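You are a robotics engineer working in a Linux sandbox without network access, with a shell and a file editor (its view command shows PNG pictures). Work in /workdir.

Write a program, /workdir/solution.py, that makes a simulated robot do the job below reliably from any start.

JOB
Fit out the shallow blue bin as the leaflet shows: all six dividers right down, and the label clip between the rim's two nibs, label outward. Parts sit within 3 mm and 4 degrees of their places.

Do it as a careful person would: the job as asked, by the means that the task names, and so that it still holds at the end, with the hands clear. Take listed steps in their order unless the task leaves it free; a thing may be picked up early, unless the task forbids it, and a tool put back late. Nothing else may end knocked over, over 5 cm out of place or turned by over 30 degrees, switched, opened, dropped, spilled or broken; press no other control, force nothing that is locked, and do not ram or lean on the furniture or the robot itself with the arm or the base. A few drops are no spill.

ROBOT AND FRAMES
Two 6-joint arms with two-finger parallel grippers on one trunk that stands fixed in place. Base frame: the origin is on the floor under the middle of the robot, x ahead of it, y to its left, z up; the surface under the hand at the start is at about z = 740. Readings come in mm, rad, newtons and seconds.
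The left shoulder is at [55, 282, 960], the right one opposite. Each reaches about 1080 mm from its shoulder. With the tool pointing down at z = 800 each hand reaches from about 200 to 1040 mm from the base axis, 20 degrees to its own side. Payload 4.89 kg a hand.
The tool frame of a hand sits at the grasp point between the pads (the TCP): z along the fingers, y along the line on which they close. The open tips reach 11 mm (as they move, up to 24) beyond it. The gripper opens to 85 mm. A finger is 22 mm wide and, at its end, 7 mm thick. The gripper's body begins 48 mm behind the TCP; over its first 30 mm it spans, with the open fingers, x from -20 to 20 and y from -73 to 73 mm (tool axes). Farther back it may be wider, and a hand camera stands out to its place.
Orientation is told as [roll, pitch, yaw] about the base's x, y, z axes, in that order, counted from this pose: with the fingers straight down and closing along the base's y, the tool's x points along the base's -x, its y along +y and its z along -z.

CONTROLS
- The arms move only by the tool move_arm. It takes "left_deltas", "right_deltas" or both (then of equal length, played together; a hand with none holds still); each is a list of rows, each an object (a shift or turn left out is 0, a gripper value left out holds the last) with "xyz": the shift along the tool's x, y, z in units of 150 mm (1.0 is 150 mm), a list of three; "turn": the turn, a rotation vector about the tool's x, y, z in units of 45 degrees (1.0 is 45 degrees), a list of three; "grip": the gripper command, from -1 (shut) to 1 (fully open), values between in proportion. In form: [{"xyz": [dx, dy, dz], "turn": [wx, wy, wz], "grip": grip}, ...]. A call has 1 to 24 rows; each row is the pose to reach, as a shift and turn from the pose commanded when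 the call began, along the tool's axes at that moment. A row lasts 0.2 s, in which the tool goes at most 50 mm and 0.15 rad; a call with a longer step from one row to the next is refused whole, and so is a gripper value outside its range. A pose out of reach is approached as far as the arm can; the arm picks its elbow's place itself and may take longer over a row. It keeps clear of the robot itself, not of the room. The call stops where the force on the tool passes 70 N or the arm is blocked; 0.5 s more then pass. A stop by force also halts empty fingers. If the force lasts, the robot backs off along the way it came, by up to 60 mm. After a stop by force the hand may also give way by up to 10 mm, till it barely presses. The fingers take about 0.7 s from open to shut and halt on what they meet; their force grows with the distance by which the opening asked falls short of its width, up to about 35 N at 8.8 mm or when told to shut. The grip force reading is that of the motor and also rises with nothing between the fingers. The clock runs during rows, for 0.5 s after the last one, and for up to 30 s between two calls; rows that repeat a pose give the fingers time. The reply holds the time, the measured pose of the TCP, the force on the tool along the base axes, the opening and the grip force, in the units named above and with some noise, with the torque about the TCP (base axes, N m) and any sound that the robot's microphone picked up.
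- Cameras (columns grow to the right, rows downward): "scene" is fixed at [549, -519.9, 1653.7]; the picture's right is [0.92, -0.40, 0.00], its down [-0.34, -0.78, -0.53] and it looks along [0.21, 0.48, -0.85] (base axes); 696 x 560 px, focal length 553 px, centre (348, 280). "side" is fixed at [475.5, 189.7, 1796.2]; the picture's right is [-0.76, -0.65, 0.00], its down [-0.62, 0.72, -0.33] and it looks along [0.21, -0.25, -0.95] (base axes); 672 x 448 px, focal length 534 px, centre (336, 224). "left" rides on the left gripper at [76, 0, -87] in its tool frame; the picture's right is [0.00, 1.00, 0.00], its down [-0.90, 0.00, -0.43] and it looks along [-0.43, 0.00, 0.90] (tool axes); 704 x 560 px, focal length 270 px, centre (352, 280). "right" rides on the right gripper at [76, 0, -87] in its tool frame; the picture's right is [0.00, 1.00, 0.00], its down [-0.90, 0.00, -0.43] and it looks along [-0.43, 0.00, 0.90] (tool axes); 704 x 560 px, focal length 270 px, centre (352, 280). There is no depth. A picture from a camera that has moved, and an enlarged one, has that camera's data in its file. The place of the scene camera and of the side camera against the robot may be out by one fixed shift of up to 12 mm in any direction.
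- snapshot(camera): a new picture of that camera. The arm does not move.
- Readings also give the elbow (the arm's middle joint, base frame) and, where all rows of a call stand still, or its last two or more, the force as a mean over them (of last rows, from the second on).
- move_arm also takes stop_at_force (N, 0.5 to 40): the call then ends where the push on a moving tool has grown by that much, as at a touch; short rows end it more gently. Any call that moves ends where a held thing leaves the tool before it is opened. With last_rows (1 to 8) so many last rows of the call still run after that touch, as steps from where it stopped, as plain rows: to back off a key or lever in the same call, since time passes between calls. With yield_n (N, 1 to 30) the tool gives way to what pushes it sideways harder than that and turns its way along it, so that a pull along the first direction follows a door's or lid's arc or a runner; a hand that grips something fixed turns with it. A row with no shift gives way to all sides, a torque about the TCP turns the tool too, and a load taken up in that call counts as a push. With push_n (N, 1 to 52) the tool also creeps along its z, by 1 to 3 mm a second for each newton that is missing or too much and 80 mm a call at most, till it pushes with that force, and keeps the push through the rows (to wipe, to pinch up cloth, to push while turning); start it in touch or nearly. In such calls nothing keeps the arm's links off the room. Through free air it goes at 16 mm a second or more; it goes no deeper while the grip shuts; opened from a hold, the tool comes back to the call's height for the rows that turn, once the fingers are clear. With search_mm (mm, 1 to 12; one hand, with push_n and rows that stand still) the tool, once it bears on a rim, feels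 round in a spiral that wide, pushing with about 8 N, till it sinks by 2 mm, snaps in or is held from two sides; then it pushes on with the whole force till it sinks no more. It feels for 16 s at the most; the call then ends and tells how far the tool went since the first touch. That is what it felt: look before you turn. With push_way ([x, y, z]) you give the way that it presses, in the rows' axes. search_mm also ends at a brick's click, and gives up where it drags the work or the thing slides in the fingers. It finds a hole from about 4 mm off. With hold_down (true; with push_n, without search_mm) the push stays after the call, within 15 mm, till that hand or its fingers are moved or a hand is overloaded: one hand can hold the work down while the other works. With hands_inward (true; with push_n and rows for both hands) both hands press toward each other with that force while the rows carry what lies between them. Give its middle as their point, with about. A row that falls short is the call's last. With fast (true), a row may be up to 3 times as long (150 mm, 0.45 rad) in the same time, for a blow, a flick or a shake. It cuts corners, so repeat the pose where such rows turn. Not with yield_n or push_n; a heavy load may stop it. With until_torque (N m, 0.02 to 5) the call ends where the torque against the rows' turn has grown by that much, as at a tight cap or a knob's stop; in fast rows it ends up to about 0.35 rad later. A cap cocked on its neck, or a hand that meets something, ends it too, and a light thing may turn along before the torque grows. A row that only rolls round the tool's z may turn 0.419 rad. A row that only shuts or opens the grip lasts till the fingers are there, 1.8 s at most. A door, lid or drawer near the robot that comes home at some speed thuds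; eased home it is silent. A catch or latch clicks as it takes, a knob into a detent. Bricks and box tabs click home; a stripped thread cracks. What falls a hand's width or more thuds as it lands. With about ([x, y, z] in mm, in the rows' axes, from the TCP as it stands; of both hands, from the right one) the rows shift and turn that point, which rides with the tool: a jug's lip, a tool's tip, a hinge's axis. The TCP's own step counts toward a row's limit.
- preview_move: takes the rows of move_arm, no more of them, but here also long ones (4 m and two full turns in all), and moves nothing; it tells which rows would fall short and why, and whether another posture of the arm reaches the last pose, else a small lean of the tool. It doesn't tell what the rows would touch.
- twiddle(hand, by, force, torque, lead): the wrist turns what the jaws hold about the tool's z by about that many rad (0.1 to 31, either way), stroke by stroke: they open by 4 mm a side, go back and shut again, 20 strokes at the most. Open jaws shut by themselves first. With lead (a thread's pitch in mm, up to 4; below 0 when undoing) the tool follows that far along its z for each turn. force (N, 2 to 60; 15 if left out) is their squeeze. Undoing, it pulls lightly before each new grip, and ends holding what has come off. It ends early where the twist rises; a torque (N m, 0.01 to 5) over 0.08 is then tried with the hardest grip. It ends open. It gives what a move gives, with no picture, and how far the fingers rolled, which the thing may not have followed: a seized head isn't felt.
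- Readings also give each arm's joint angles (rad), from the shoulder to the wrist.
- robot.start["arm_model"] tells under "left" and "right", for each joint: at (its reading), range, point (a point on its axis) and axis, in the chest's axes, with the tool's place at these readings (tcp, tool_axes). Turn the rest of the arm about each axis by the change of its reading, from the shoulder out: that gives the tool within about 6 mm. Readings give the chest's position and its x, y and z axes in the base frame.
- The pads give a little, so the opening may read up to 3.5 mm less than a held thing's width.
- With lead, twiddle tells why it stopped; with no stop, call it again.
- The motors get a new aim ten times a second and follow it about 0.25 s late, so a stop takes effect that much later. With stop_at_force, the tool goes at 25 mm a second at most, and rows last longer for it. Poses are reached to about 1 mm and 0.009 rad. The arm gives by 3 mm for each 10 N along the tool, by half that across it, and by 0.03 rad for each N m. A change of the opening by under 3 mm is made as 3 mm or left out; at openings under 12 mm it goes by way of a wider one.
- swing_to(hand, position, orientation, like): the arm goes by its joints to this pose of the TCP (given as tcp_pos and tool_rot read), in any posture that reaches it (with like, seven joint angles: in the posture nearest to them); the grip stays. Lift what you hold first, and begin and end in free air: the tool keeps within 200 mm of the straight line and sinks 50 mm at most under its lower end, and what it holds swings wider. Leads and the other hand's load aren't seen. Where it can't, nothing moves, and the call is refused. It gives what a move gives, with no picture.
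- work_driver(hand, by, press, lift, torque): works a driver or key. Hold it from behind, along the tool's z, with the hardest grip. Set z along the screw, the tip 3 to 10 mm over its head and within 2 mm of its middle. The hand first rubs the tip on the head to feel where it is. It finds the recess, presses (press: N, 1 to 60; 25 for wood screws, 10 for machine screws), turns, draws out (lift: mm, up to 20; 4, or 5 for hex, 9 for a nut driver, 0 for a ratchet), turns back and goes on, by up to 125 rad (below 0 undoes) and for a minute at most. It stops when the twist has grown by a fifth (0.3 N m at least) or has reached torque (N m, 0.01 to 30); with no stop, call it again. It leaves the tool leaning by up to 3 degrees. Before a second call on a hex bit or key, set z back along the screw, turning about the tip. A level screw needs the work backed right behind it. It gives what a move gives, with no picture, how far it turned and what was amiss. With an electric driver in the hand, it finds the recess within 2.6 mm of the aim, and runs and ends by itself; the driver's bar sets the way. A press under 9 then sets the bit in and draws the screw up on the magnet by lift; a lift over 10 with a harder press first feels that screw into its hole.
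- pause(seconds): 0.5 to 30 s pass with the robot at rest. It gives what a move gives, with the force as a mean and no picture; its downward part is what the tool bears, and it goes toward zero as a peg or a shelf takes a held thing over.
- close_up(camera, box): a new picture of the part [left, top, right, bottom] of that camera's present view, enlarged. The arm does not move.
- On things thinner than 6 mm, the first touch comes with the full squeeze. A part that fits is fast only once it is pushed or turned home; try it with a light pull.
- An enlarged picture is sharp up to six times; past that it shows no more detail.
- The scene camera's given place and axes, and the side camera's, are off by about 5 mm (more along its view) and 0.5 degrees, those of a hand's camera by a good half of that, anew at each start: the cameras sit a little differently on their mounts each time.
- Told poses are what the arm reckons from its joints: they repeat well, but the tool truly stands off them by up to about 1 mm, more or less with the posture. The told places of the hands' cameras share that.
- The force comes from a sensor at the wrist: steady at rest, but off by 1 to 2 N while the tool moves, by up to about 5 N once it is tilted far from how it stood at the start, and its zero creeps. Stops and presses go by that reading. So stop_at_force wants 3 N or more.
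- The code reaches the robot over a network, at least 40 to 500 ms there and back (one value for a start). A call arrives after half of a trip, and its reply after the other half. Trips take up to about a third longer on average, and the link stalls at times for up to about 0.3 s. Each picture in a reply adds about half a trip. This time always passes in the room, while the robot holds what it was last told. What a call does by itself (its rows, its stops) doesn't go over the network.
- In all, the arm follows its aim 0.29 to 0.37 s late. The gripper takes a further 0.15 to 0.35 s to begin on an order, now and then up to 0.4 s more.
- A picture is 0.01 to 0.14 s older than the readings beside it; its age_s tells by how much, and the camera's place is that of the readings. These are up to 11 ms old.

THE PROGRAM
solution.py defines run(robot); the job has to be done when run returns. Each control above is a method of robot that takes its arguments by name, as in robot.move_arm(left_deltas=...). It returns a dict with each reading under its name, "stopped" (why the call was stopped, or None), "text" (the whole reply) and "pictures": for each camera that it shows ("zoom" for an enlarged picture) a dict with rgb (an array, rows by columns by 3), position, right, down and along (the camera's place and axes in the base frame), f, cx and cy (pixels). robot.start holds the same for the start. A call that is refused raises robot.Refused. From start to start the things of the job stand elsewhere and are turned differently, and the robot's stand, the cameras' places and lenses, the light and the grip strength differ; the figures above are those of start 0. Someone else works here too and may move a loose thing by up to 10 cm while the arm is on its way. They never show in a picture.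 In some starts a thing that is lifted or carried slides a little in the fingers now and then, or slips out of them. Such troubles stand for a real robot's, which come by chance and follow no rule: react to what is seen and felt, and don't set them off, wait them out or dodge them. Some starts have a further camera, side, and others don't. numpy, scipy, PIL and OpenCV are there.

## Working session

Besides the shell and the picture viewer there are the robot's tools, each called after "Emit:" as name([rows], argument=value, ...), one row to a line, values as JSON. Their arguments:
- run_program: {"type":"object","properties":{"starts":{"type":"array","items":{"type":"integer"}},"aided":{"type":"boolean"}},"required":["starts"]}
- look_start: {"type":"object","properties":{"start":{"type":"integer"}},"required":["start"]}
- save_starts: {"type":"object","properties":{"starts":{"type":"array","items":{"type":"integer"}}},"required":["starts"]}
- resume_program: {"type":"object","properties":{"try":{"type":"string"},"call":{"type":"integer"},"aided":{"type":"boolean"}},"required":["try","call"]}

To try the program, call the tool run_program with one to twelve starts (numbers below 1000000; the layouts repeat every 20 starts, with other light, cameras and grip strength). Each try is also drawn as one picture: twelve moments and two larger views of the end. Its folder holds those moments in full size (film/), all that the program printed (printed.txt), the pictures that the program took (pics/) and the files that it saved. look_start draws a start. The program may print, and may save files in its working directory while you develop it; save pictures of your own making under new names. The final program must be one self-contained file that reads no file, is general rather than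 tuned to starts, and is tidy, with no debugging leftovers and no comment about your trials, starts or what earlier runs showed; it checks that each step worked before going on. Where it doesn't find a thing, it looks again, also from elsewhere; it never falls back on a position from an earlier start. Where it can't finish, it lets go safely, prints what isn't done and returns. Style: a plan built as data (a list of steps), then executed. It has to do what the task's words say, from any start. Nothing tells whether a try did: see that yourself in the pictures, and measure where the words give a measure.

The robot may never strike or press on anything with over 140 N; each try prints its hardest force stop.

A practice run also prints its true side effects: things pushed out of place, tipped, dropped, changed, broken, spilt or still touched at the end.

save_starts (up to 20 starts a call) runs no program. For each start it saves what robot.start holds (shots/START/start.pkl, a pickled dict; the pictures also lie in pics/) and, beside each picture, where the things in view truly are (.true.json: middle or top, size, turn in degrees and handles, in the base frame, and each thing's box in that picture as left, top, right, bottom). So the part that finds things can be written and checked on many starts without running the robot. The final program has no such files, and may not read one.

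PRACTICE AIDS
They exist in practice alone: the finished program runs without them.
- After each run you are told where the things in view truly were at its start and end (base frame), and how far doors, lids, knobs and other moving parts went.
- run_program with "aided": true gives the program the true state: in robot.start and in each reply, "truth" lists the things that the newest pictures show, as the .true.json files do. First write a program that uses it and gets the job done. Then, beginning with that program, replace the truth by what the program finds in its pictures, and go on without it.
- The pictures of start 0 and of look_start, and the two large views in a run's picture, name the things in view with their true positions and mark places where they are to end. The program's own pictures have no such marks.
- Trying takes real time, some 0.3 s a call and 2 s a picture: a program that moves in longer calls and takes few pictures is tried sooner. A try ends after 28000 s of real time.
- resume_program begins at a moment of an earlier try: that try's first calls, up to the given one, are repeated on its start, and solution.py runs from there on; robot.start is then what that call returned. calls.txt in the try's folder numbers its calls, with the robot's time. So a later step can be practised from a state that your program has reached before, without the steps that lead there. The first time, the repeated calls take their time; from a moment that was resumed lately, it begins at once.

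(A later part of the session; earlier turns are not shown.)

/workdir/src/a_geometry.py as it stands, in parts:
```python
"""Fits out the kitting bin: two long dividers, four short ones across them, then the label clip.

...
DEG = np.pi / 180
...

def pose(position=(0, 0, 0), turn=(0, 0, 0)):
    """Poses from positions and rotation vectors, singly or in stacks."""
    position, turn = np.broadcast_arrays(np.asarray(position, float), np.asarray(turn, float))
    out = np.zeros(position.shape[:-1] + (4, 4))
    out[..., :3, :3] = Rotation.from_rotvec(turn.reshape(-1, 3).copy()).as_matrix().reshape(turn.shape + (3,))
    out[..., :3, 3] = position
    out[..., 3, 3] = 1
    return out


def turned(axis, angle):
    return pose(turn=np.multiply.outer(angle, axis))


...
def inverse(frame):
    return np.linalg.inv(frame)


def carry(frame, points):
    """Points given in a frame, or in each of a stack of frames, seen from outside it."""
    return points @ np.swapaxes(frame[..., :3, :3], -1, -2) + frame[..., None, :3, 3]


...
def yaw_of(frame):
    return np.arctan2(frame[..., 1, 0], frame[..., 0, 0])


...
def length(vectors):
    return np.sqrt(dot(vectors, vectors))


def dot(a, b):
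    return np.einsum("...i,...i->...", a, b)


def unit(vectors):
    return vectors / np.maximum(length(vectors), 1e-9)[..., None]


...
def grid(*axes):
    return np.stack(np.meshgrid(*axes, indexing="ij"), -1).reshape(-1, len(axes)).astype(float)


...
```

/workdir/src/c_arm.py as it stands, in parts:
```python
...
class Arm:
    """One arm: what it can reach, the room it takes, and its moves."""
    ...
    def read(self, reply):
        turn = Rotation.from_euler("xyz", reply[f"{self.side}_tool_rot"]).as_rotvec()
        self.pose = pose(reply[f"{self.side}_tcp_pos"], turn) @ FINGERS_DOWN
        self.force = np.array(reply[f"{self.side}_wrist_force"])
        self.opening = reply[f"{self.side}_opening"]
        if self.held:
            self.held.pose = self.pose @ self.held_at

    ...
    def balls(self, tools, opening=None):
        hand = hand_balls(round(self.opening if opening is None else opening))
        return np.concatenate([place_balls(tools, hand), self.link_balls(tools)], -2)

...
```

View /workdir/view/a.png

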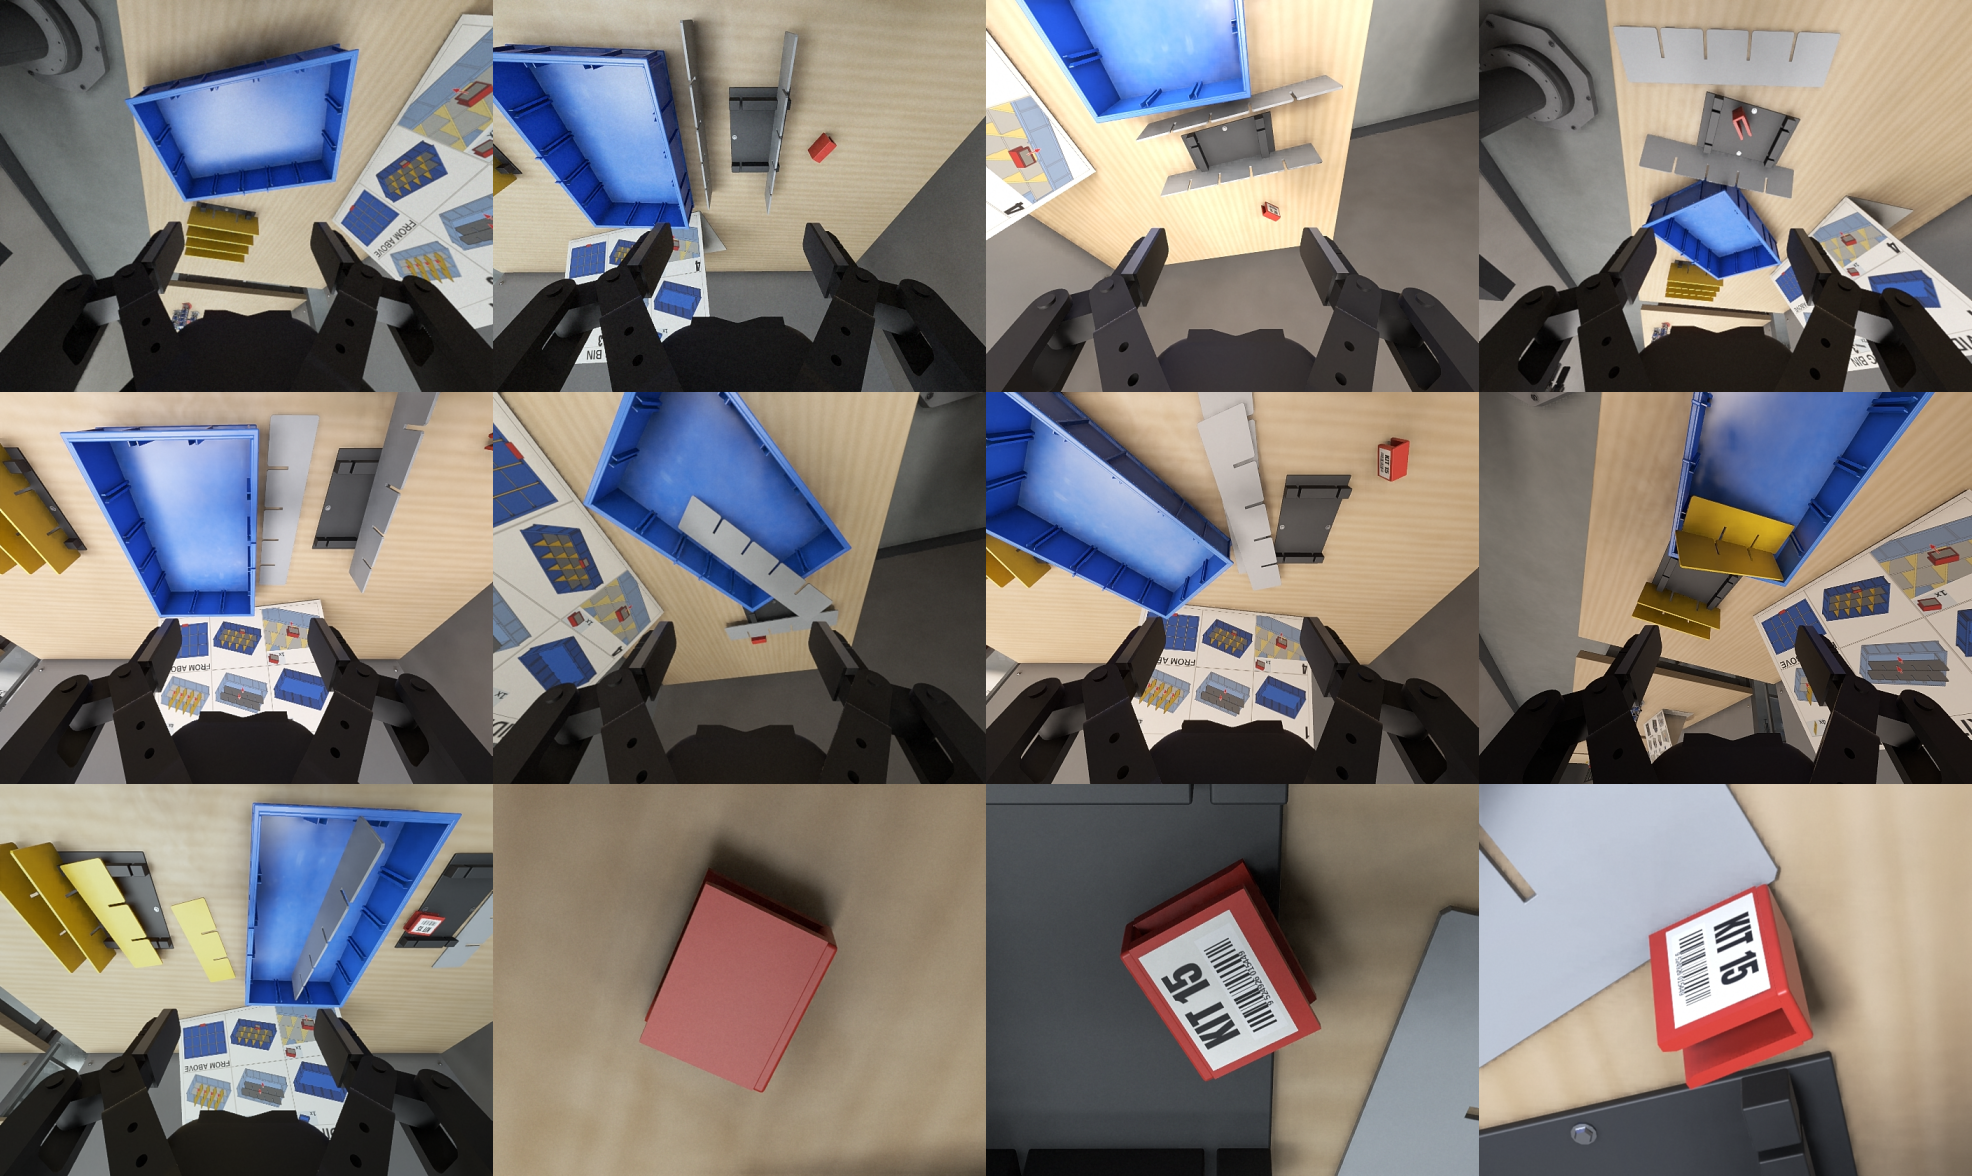

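```bash
cd /workdir; cat > src/b_shapes.py <<'E'
# ---------------------------------------------------------------- the things of the job

WOOD, GREY, DARK, BLUE, YELLOW, RED = range(6)
RIM_HEIGHT, RIM_WIDTH, FLOOR_HEIGHT = 72, 8, 4
SHORT_PLACES, LONG_PLACES = (-85.2, -28.4, 28.4, 85.2), (-30.7, 30.7)
HALF_TURNS = pose(turn=np.pi * np.array([0 * X, X, Y, Z]))
QUARTER_TURNS = pose(turn=Rotation.create_group("O").as_rotvec())


@dataclass(eq=False)
class Shape:
    name: str
    colours: tuple
    boxes: np.ndarray  # solid boxes: lower and upper corner
    edges: np.ndarray  # samples along the edges: place, direction, and the normals of the two faces
    skin: np.ndarray  # places that show the colours
    lookalikes: np.ndarray  # turns that leave the outline much the same


@dataclass(eq=False)
class Thing:
    shape: Shape
    pose: np.ndarray

    @property
    def centre(self):
        return self.pose[:3, 3]

    def gap(self, balls):
        """The least distance to a set of balls, or to each of a stack of sets."""
        local = carry(inverse(self.pose), balls[..., :3])
        least = np.inf
        for low, high in self.shape.boxes:
            beyond = np.maximum(low - local, local - high)
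            deepest = np.maximum(np.maximum(beyond[..., 0], beyond[..., 1]), beyond[..., 2])
            least = np.minimum(least, length(np.maximum(beyond, 0)) + np.minimum(deepest, 0))
        return (least - balls[..., 3]).min(-1)


def edge(start, end, normal, other_normal, spacing):
    start, end = np.array(start, float), np.array(end, float)
    count = max(1, round(length(end - start) / spacing))
    return [(start + (k + 0.5) / count * (end - start), unit(end - start), normal, other_normal) for k in range(count)]


def face_edges(corners, normal, spacing, hollow=False):
    """The edges round a face, or round a hole in one, whose sides stand square to it."""
    corners = np.array(corners, float)
    following = np.roll(corners, -1, 0)
    sense = np.sign(np.cross(corners, following).sum(0) @ normal) * (-1 if hollow else 1)
    return [sample for a, b in zip(corners, following) if length(b - a) > 4.5
            for sample in edge(a, b, normal, sense * unit(np.cross(b - a, normal)), spacing)]


def rectangle(half_x, half_y, z):
    return [(-half_x, -half_y, z), (half_x, -half_y, z), (half_x, half_y, z), (-half_x, half_y, z)]


def mirrored(box, axis):
    return [box, np.sort(np.multiply(box, 1 - 2 * axis), 0)]


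def bin_shape():
    """Origin under the middle, x along the length, the nibs on the wall at -y."""
    edges = (face_edges(rectangle(150, 100, RIM_HEIGHT), Z, 10)
             + face_edges(rectangle(142, 92, RIM_HEIGHT), Z, 16, hollow=True))
    boxes = ([((-150, -100, 0), (150, 100, FLOOR_HEIGHT))]
             + mirrored(((142, -100, 0), (150, 100, RIM_HEIGHT)), X)
             + mirrored(((-150, 92, 0), (150, 100, RIM_HEIGHT)), Y))
    walls = grid(np.linspace(-143, 143, 7), np.linspace(-93, 93, 5), [10, 68])
    walls = walls[(np.abs(walls[:, :2]) > (142, 92)).any(1)]
    return Shape("bin", (BLUE,), np.array(boxes, float), np.array(edges), walls, HALF_TURNS[:1])


def divider_shape(name, colours, half, slots, slotted):
    """Origin in the middle, x along the length, z up; the slots open toward z * slotted."""
    outline = [(half, 30), (half, -30), (-half, -30), (-half, 30)]
    for x in slots:
        outline += [(x - 1.9, 30), (x - 1.9, 0), (x + 1.9, 0), (x + 1.9, 30)]
    edges = [sample for side in (-1, 1)
             for sample in face_edges([(x, 1.5 * side, z * slotted) for x, z in outline], side * Y, 14)]
    skin = grid(np.linspace(10 - half, half - 10, 2 * len(slots) + 2), [0], [-25, 0, 25])
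    return Shape(name, colours, np.array([((-half, -1.5, -30), (half, 1.5, 30))]), np.array(edges), skin, HALF_TURNS[:2])


def clip_shape():
    """Origin in the middle, x along the rim, the opening downward, the label at -y."""
    profile = [(-8.5, -16.5), (-8.5, 16.5), (8.5, 16.5), (8.5, -16.5), (4.3, -16.5), (4.3, 13.5), (-4.3, 13.5), (-4.3, -16.5)]
    edges = []
    for side in (-1, 1):
        edges += face_edges([(20 * side, y, z) for y, z in profile], side * X, 7)
        for y, z, outward in ((8.5, 16.5, 1), (8.5, -16.5, 1), (5.8, -16.5, -1)):
            edges += edge((-20, y * side, z), (20, y * side, z), side * outward * Y, np.sign(z) * Z, 7)
    skin = grid([-18.5, 0, 18.5], [-7.5, 7.5], [-15, 15])
    return Shape("label clip", (RED,), np.array([((-20, -8.5, -16.5), (20, 8.5, 16.5))]), np.array(edges), skin, QUARTER_TURNS)


def rack_shape(name, half_x, half_y, rail):
    """Origin under the middle, x along the dividers that it takes."""
    boxes = [((-half_x, -half_y, 0), (half_x, half_y, 4))] + mirrored(((rail - 7, -half_y, 0), (rail + 7, half_y, 22)), X)
    skin = grid(np.linspace(4 - half_x, half_x - 4, 6), np.linspace(4 - half_y, half_y - 4, 6), [5])
    edges = face_edges(rectangle(half_x, half_y, 4), Z, 10)
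    return Shape(name, (DARK,), np.array(boxes, float), np.array(edges), skin, HALF_TURNS[:1])


def leaflet_shape():
    """Origin under the middle of the lower edge; the sheet leans back toward +x. It is solid as a flight of steps."""
    up, front = np.array([np.sin(28 * DEG), 0, np.cos(28 * DEG)]), np.array([-np.cos(28 * DEG), 0, np.sin(28 * DEG)])
    corners = [rise * up + y * Y + 3 * Z for y, rise in ((-210, 0), (210, 0), (210, 297), (-210, 297))]
    skin = [rise * up + y * Y + 3 * Z for y, rise in grid(np.linspace(-204, 204, 10), np.linspace(6, 291, 7))
            if abs(y) > 200 or not 10 < rise < 285]
    boxes = [((z * up[0] / up[2], -210, 0), (193, 210, z + 33.2)) for z in np.arange(8) * 33.2]
    return Shape("leaflet", (GREY,), np.array(boxes), np.array(face_edges(corners, front, 16)), np.array(skin), HALF_TURNS[:1])


BIN, CLIP, LEAFLET = bin_shape(), clip_shape(), leaflet_shape()
LONG = divider_shape("long divider", (GREY, DARK), 141, SHORT_PLACES, 1)
SHORT = divider_shape("short divider", (YELLOW,), 91, LONG_PLACES, -1)
LONG_RACK = rack_shape("long dividers' rack", 75, 48, 60)
SHORT_RACK = rack_shape("short dividers' rack", 75, 95, 60)


E
cat > src/d_vision.py <<'E'
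# ---------------------------------------------------------------- pictures

DIRECTIONS = 12


def classify(rgb, wood_chroma):
    """A colour class for each pixel, and the chroma of the wood, which tells it from grey."""
    smooth = cv2.GaussianBlur(rgb, (0, 0), 0.8).astype(np.float32) / 255
    hue, saturation, value = cv2.split(cv2.cvtColor(smooth, cv2.COLOR_RGB2HSV))
    light, a, b = cv2.split(cv2.cvtColor(smooth, cv2.COLOR_RGB2Lab))
    chroma = np.hypot(a, b)
    warm = (hue > 15) & (hue < 70)
    yellow = warm & (hue > 36) & ((b > 40) | ((saturation > 0.7) & (b > 14)))
    plain = warm & ~yellow & (chroma > 11) & (light > 40)
    wood_light = 70
    if plain.mean() > 0.03:
        wood_chroma, wood_light = np.median(chroma[plain]), np.median(light[plain])
    classes = np.where(light < 0.58 * wood_light, DARK, GREY).astype(np.uint8)
    classes[warm & (chroma > 0.62 * wood_chroma)] = WOOD
    classes[yellow] = YELLOW
    classes[(hue > 195) & (hue < 255) & (saturation > 0.28) & (b < -9)] = BLUE
    classes[((hue < 16) | (hue > 335)) & (saturation > 0.33) & (a > 9)] = RED
    return classes, wood_chroma


def find_edges(rgb):
    """Edge pixels as (column, row), their exact places and their normals."""
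    smooth = cv2.GaussianBlur(rgb.astype(np.float32), (0, 0), 0.8)
    red, green, blue = cv2.split(smooth)
    layers = cv2.merge([(red + green + blue) / 3, (red - green) * 0.7, ((red + green) / 2 - blue) * 0.7])
    dx, dy = cv2.Sobel(layers, -1, 1, 0), cv2.Sobel(layers, -1, 0, 1)
    xx, xy, yy = dot(dx, dx), dot(dx, dy), dot(dy, dy)
    angle = np.arctan2(2 * xy, xx - yy) / 2
    strength = np.sqrt((xx + yy + np.hypot(xx - yy, 2 * xy)) / 2)
    nx, ny = np.cos(angle), np.sin(angle)
    floor = max(2.2 * float(np.median(strength[::4, ::4])), 12)
    thin = cv2.Canny((strength * nx).astype(np.int16), (strength * ny).astype(np.int16), floor, 1.6 * floor, L2gradient=True)
    rows, columns = np.nonzero(thin[2:-2, 2:-2])
    rows, columns = rows + 2, columns + 2
    pixels, normals = np.c_[columns, rows], np.c_[nx[rows, columns], ny[rows, columns]]
    sideways = (np.abs(normals[:, 0]) > np.abs(normals[:, 1])).astype(int)
    before, peak, after = (strength[rows + k * (1 - sideways), columns + k * sideways] for k in (-1, 0, 1))
    shift = np.clip((after - before) / np.maximum(2 * (2 * peak - before - after), 1e-3), -0.7, 0.7)
    return pixels, pixels + 0.5 + shift[:, None] * np.c_[sideways, 1 - sideways], normals


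@dataclass(eq=False)
class Camera:
    correction: np.ndarray  # from the told pose to the true one
    wood_chroma: float = 20.0


class View:
    """A picture, with where it was taken from and what hides parts of it."""

    def __init__(self, camera, picture, robot_balls):
        self.camera, self.rgb = camera, np.ascontiguousarray(picture["rgb"])
        axes = np.transpose([picture["right"], picture["down"], picture["along"]])
        self.told = pose(picture["position"], Rotation.from_matrix(axes).as_rotvec())
        self.wobble = np.eye(4)
        self.focus, self.middle = picture["f"], np.array([picture["cx"], picture["cy"]])
        self.size = np.array(self.rgb.shape[1::-1])
        self.classes, camera.wood_chroma = classify(self.rgb, camera.wood_chroma)
        self.edges, self.index, self.indexed = None, None, None
        self.robot_depth = self.draw_robot(robot_balls)
        self.hide_behind([])

    @property
    def pose(self):
        return self.told @ self.camera.correction @ self.wobble

    def pixels(self, seen):
        return seen[..., :2] * (self.focus / np.maximum(seen[..., 2:], 1)) + self.middle

    def project(self, points):
        seen = carry(inverse(self.pose), points)
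        return self.pixels(seen), seen[..., 2]

    def at(self, image, pixels):
        scale = image.shape[1] / self.size[0]
        columns = np.clip(pixels[..., 0] * scale, 0, image.shape[1] - 1).astype(int)
        rows = np.clip(pixels[..., 1] * scale, 0, image.shape[0] - 1).astype(int)
        return image[rows, columns]

    def shows(self, pixels, depth):
        inside = (np.abs(pixels[..., 0] - self.size[0] / 2) < self.size[0] / 2 - 4) & (
            np.abs(pixels[..., 1] - self.size[1] / 2) < self.size[1] / 2 - 4)
        return inside & (depth > 20) & (depth < self.at(self.depth, pixels) - 1.5)

    def rays(self, stride):
        rows, columns = np.mgrid[stride / 2:self.size[1]:stride, stride / 2:self.size[0]:stride]
        return np.dstack([(columns - self.middle[0]) / self.focus, (rows - self.middle[1]) / self.focus,
                          np.ones_like(rows)]).astype(np.float32)

    def draw_robot(self, balls):
        rays = unit(self.rays(4))
        depth = np.full(rays.shape[:2], 1e5, np.float32)
        for centre, radius in zip(carry(inverse(self.pose), balls[:, :3]), balls[:, 3] + 3):
            if length(centre) > radius + 25 and centre[2] > 0:
                covered = rays @ unit(centre).astype(np.float32) > np.sqrt(1 - (radius / length(centre)) ** 2)
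                depth[covered] = np.minimum(depth[covered], centre[2] - radius)
        return cv2.resize(depth, tuple((self.size // 2).tolist()), interpolation=cv2.INTER_NEAREST)

    def hide_behind(self, things):
        """Notes how far one sees before these things or the robot are met, and the colour that they put there."""
        depth = np.full(self.robot_depth.shape, 1e5, np.float32)
        self.explained = np.full(depth.shape, -1, np.int8)
        rays = self.rays(2)
        for thing in things:
            eye = (inverse(thing.pose) @ self.pose).astype(np.float32)
            for box in thing.shape.boxes.astype(np.float32):
                corners = self.project(carry(thing.pose, grid(*box.T)))[0] / 2
                left, top = np.maximum(corners.min(0), 0).astype(int)
                right, bottom = np.maximum(corners.max(0) + 2, 0).astype(int)
                window = np.s_[top:bottom, left:right]
                enter, leave = 0, 1e5
                for axis in range(3):
                    slope = rays[window] @ eye[axis, :3] + 1e-9
                    one, two = (box[0, axis] - eye[axis, 3]) / slope, (box[1, axis] - eye[axis, 3]) / slope
                    enter, leave = np.maximum(enter, np.minimum(one, two)), np.minimum(leave, np.maximum(one, two))
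                hit = (enter < leave) & (enter < depth[window])
                depth[window][hit] = enter[hit]
                self.explained[window][hit] = thing.shape.colours[0]
        self.depth = np.minimum(cv2.erode(depth, np.ones((3, 3))), self.robot_depth)

    def evidence(self, colours, points, slack=0):
        """1 where a point shows one of the colours, -1 where it shows another, 0 where it is hidden."""
        pixels, depth = self.project(points)
        mask = cv2.dilate(np.isin(self.classes, colours).astype(np.uint8), np.ones((2 * slack + 1,) * 2))
        return (2.0 * self.at(mask, pixels) - 1) * self.shows(pixels, depth)

    def nearest_edges(self, colours, pixels, normals):
        """The nearest edges that run about the same way and have one of the colours behind the normal."""
        if self.edges is None:
            self.edges = find_edges(self.rgb)
        whole, exact, across = self.edges
        if self.indexed != colours:
            mask = np.isin(self.classes, colours)
            backed = {side: np.any([self.at(mask, exact - side * k * across) for k in (1, 2, 3)], 0) for side in (-1, 1)}
            self.index, self.indexed = np.zeros(mask.shape + (DIRECTIONS,), np.min_scalar_type(len(whole))), colours
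            for k, angle in enumerate(np.arange(DIRECTIONS) * 2 * np.pi / DIRECTIONS):
                agreement = across @ (np.cos(angle), np.sin(angle))
                chosen = np.nonzero((backed[1] & (agreement > 0.87)) | (backed[-1] & (agreement < -0.87)))[0]
                if len(chosen):
                    blank = np.ones(mask.shape, np.uint8)
                    blank[whole[chosen, 1], whole[chosen, 0]] = 0
                    labels = cv2.distanceTransformWithLabels(blank, cv2.DIST_L2, 3, labelType=cv2.DIST_LABEL_PIXEL)[1]
                    self.index[..., k] = chosen[labels - 1]
        direction = np.round(np.arctan2(normals[..., 1], normals[..., 0]) * DIRECTIONS / (2 * np.pi)).astype(int)
        columns, rows = (np.clip(pixels[..., k], 0, self.size[k] - 1).astype(int) for k in (0, 1))
        nearest = self.index[rows, columns, direction % DIRECTIONS]
        return exact[nearest], across[nearest]


# ---------------------------------------------------------------- fitting shapes to pictures

LOOSE = np.array([30, 30, 30, 0.4, 0.4, 0.4])
ON_TABLE = np.array([30, 30, 1e-3, 1e-6, 1e-6, 0.3])
MOUNT_PLAY = np.array([3, 3, 3, 0.006, 0.006, 0.006])
ARM_PLAY = np.array([0.3, 0.3, 0.3, 0.0006, 0.0006, 0.0006])


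class Match:
    """How the edge samples of a shape, in each of some poses, lie against the edges in a view."""

    def __init__(self, view, shape, poses, gate, stride=1):
        self.places, directions, *faces = np.swapaxes(shape.edges[::stride], 0, 1)
        relative = inverse(view.pose) @ poses
        self.axes = relative[:, :3, :3]
        eye = inverse(relative)[:, :3, 3]
        one, two = (eye @ face.T - dot(face, self.places) for face in faces)
        self.seen = carry(relative, self.places)
        across = np.cross(self.seen, directions @ np.swapaxes(self.axes, 1, 2))[..., :2]
        outward = np.sign((one - two) * dot(np.cross(*faces), directions))
        self.normals = unit(across) * outward[..., None]
        pixels = view.pixels(self.seen)
        self.visible = ((one > 0) | (two > 0)) & view.shows(pixels, self.seen[..., 2])
        self.outline = self.visible & (one * two < 0)
        self.scale = view.focus / np.maximum(self.seen[..., 2], 20)
        nearest, their_normals = view.nearest_edges(shape.colours, pixels, self.normals)
        self.miss = dot(pixels - nearest, self.normals)
        distance = np.maximum(np.abs(self.miss), length(pixels - nearest) - 1) / (gate * self.scale + 1)
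        parallel = np.abs(dot(their_normals, self.normals)) > (0.94 if gate < 3 else 0.8)
        self.support = np.maximum(1 - distance ** 2, 0) ** 2 * (parallel & self.visible)
        self.weight = self.support * np.where(self.outline, 1, 0.3) / (0.5 + 0.3 * self.scale) ** 2

    def pull(self):
        """How the miss changes as a sample moves along the camera's axes."""
        depthwise = -dot(self.normals, self.seen[..., :2]) / np.maximum(self.seen[..., 2], 20)
        return np.concatenate([self.normals, depthwise[..., None]], -1) * self.scale[..., None]

    def by_thing(self):
        pull = self.pull() @ self.axes
        return np.concatenate([pull, np.cross(self.places, pull)], -1)

    def by_camera(self):
        return -np.concatenate([self.pull(), np.cross(self.seen, self.pull())], -1)


def refine(shape, poses, views, freedom, gates, stride=1):
    """Draws each pose toward the edges in the views, looking ever less far for them."""
    for gate in gates:
        normal, pulled = np.diag((gate / freedom) ** 2), 0
        for view in views:
            match = Match(view, shape, poses, gate, stride)
            slopes = match.by_thing()
            weighted = np.swapaxes(slopes * match.weight[..., None], 1, 2)
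            normal, pulled = normal + weighted @ slopes, pulled - weighted @ match.miss[..., None]
        step = np.linalg.solve(normal, pulled)[..., 0]
        poses = poses @ pose(step[:, :3], step[:, 3:])
    return poses


def judge(shape, poses, views, gate=0.8):
    """For each pose: a score, the share of its outline that is found, and the share of its skin in its colours."""
    found = outline = creases = right = wrong = 0
    for view in views:
        match = Match(view, shape, poses, gate)
        found += (match.support * match.outline).sum(1)
        creases += (match.support * ~match.outline).sum(1)
        outline += match.outline.sum(1)
        evidence = view.evidence(shape.colours, carry(poses, shape.skin), slack=1)
        right += (evidence > 0).sum(1)
        wrong += (evidence < 0).sum(1)
    return found + 0.5 * creases - 0.3 * outline - wrong, found / np.maximum(outline, 12), right / np.maximum(right + wrong, 1)


def adjust(freedoms, views, gates=(4, 2, 1, 0.7, 0.7), calibrate=False):
    """Fits things and the views' poses together; with calibrate, also how the cameras sit on their mounts."""
    unknowns = [(thing, "pose", freedom) for thing, freedom in freedoms.items()]
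    unknowns += [(view, "wobble", ARM_PLAY) for view in views]
    if calibrate:
        unknowns += [(camera, "correction", MOUNT_PLAY) for camera in {view.camera for view in views}]
    columns = {owner: 6 * k + np.arange(6) for k, (owner, _, _) in enumerate(unknowns)}
    stiffness = np.concatenate([freedom for _, _, freedom in unknowns]) ** -2.0
    moved = np.zeros(len(stiffness))
    for gate in gates:
        normal, pulled = np.diag(stiffness), -stiffness * moved
        for thing, view in product(freedoms, views):
            match = Match(view, thing.shape, thing.pose[None], gate)
            slopes = np.zeros((len(thing.shape.edges), len(moved)))
            slopes[:, columns[thing]] = match.by_thing()[0]
            for owner in (view, view.camera):
                if owner in columns:
                    slopes[:, columns[owner]] = match.by_camera()[0]
            weighted = slopes.T * match.weight[0]
            normal, pulled = normal + weighted @ slopes, pulled - weighted @ match.miss[0]
        step = np.linalg.solve(normal, pulled)
        moved += step
        for owner, name, _ in unknowns:
            setattr(owner, name, getattr(owner, name) @ pose(*step[columns[owner]].reshape(2, 3)))


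def guesses(shape, views, low, high, rng):
    """Poses within the bounds that cover much of the shape's colour; flat bounds mean that it stands on the table."""
    standing = low[2] == high[2]
    size = length(shape.skin).max()
    cell = 8 if standing else 5
    corner = np.r_[low[:2] - size, low[2] - 2 * cell]
    top = high[2] + (shape.skin[:, 2].max() if standing else 40)
    axes = [np.arange(a + cell / 2, b + cell, cell) for a, b in zip(corner, np.r_[high[:2] + size, top])]
    layer = grid(*axes[:2], [0])
    field = np.zeros([len(axis) for axis in axes], np.float32)
    for (k, z), view in product(enumerate(axes[2]), views):
        evidence = view.evidence(shape.colours, layer + z * Z, slack=1)
        known = np.isin(view.at(view.explained, view.project(layer + z * Z)[0]), shape.colours)
        field[..., k] += np.where(evidence > 0, np.where(known, 0.3, 1), 1.5 * evidence).reshape(field.shape[:2])
    field[..., axes[2] < low[2] - cell] = -len(views)

    def best(poses, count):
        cells = np.clip(((carry(poses, shape.skin) - corner) / cell).astype(int), 0, np.array(field.shape) - 1)
        order = np.argsort(-field[cells[..., 0], cells[..., 1], cells[..., 2]].sum(1))
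        kinds = np.round(np.c_[poses[order, :3, 3] / (0.12 * size), 5 * np.abs(poses[order, :3, 1])])
        return poses[order[np.sort(np.unique(kinds, axis=0, return_index=True)[1])[:count]]]

    count = 8000
    yaws = turned(Z, rng.uniform(-np.pi, np.pi, count))
    if standing:
        poses = pose(rng.uniform(low, high, (count, 3))) @ yaws
    else:
        chance = np.maximum(field.ravel(), 0).astype(float) ** 4 + 1e-9
        cells = np.transpose(np.unravel_index(rng.choice(field.size, count, p=chance / chance.sum()), field.shape))
        rolls = np.where(rng.random(count) < 0.5, rng.integers(0, 2, count) * np.pi / 2, rng.uniform(0, np.pi, count))
        pitches = rng.normal(0, 0.3, count) * (rng.random(count) < 0.3)
        poses = pose(corner + (cells + 0.5) * cell) @ yaws @ turned(Y, pitches) @ turned(X, rolls)
    for spread in (0.16, 0.08, 0.04):
        poses = scatter(best(poses, 400), 12, spread * size, spread, standing, rng)
    return best(poses, 100)


def scatter(poses, copies, shift, angle, standing, rng):
    """The poses, and copies of them moved at random."""
    spread = np.repeat([shift, angle], 3) * ((1, 1, 0, 0, 0, 1) if standing else (1, 0.4, 0.4, 2, 0.6, 0.6))
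    noise = rng.normal(0, 1, (len(poses) * copies, 6)) * spread
    return np.concatenate([poses, np.repeat(poses, copies, 0) @ pose(noise[:, :3], noise[:, 3:])])


def search(shape, views, low, high, rng, gate=0.8):
    """The best fit of a shape within the bounds, with the shares of its outline and skin that the views confirm."""
    low, high = np.array(low, float), np.array(high, float)
    standing = low[2] == high[2]
    freedom = ON_TABLE if standing else LOOSE
    poses = refine(shape, guesses(shape, views, low, high, rng), views, freedom, (16, 12, 8, 6, 4, 3, 2), stride=2)
    for keep, copies in ((5, 0), (3, 20)):
        poses = poses[np.argsort(-judge(shape, poses, views, gate + 0.5)[0])[:keep]]
        if not copies:
            poses = (poses[:, None] @ shape.lookalikes).reshape(-1, 4, 4)
        poses = refine(shape, scatter(poses, copies, 5, 0.03, standing, rng), views, freedom, (5, 3, 2, 1.2, gate))
    poses = poses[np.argmax(judge(shape, poses, views, gate)[0])] @ shape.lookalikes
    scores, outline, skin = judge(shape, poses, views, gate)
    winner = np.argmax(scores)
    return Thing(shape, poses[winner]), outline[winner], skin[winner]


E
cat > dev/lib.py <<'E'
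import pickle,json,time,sys,glob
import os
os.environ['OMP_NUM_THREADS']=os.environ['OPENBLAS_NUM_THREADS']='1'
for f in sorted(glob.glob('/workdir/src/*.py')): exec(compile(open(f).read(),f,'exec'))
np.set_printoptions(precision=2,suppress=True,linewidth=200)
cv2.setNumThreads(1)
SETS=[1,2,3,4,6,11,12,13,15,16,19]
class Data:
    def __init__(s,n):
        d=pickle.load(open(f'/workdir/runs/008_start{n}/data.pkl','rb')); s.d=d['data']; s.start=d['start']
        s.arms={k:Arm(s,k) for k in('left','right')}; s.cams={k:Camera(np.eye(4)) for k in s.arms}
    def views(s,tag,cam=None):
        out=[]
        for x in s.d:
            if x['tag']==tag and cam in(None,x['cam']):
                p=dict(x['pic']); p['rgb']=cv2.imdecode(p['rgb'],1)
                v=View(s.cams[x['cam']],p,np.concatenate([s.arms[k].balls(*x['arms'][k]) for k in s.arms])); v.truth=x['truth']; out.append(v)
        return out
def truth(views,name):
    o={}
    for v in views[::-1]:
        for t in v.truth:
            if name in t['name'] and not any(length(np.subtract(k,t['centre']))<2 for k in o): o[tuple(t['centre'])]=t
    return list(o.values())
PAL=np.array([[200,170,120],[220,220,220],[50,50,50],[0,60,255],[255,255,0],[255,0,0]],'u1')
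def draw(v,things,k=1,classes=False):
    im=(PAL[v.classes] if classes else v.rgb).copy()
    if classes:
        m=cv2.resize(v.robot_depth,tuple(v.size.tolist()),interpolation=0)<1e4; im[m]=im[m]//2+np.array([0,80,0],'u1')
    im=cv2.resize(im,None,fx=k,fy=k,interpolation=cv2.INTER_CUBIC if k>1 else cv2.INTER_AREA)
    for t in things:
        m=Match(v,t.shape,t.pose[None],0.8); px=v.pixels(m.seen[0])
        for p,vis,o,s in zip(px,m.visible[0],m.outline[0],m.support[0]):
            if vis: cv2.circle(im,tuple(np.round((p*k-.5)*16).astype(int).tolist()),20,(0,255,0) if s>.4 else (255,0,255) if o else (255,128,0),-1,cv2.LINE_AA,4)
    return im
def sheet(ims,cols,f='/workdir/view/a.png'):
    h=max(i.shape[0] for i in ims);w=max(i.shape[1] for i in ims)
    W=np.zeros((h*((len(ims)+cols-1)//cols),w*cols,3),'u1')
    for k,i in enumerate(ims): W[h*(k//cols):h*(k//cols)+i.shape[0],w*(k%cols):w*(k%cols)+i.shape[1]]=i
    cv2.imwrite(f,W[...,::-1])
def desc(t): return f"{t.centre.round(1)} yaw {yaw_of(t.pose)/DEG:.1f} tilt {np.arccos(np.clip(t.pose[2,2],-1,1))/DEG:.1f}"
E
cat > /tmp/a.py <<'E'
exec(open('/workdir/dev/lib.py').read())
ims=[]
for s,tag,k in ((1,'bin',0),(3,'long',1),(12,'long',2),(2,'dlong0',0),(4,'dlong1',1),(11,'dlong1',2),(15,'dlong1',1),(16,'dshort0',0),(3,'dshort0',1),(19,'long',0),(13,'long',2),(6,'short',2)):
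    v=Data(s).views(tag)[k]; ims.append(draw(v,[],.6,True))
sheet(ims,4)
E
python3 /tmp/a.py
```

```text
(no output)
```

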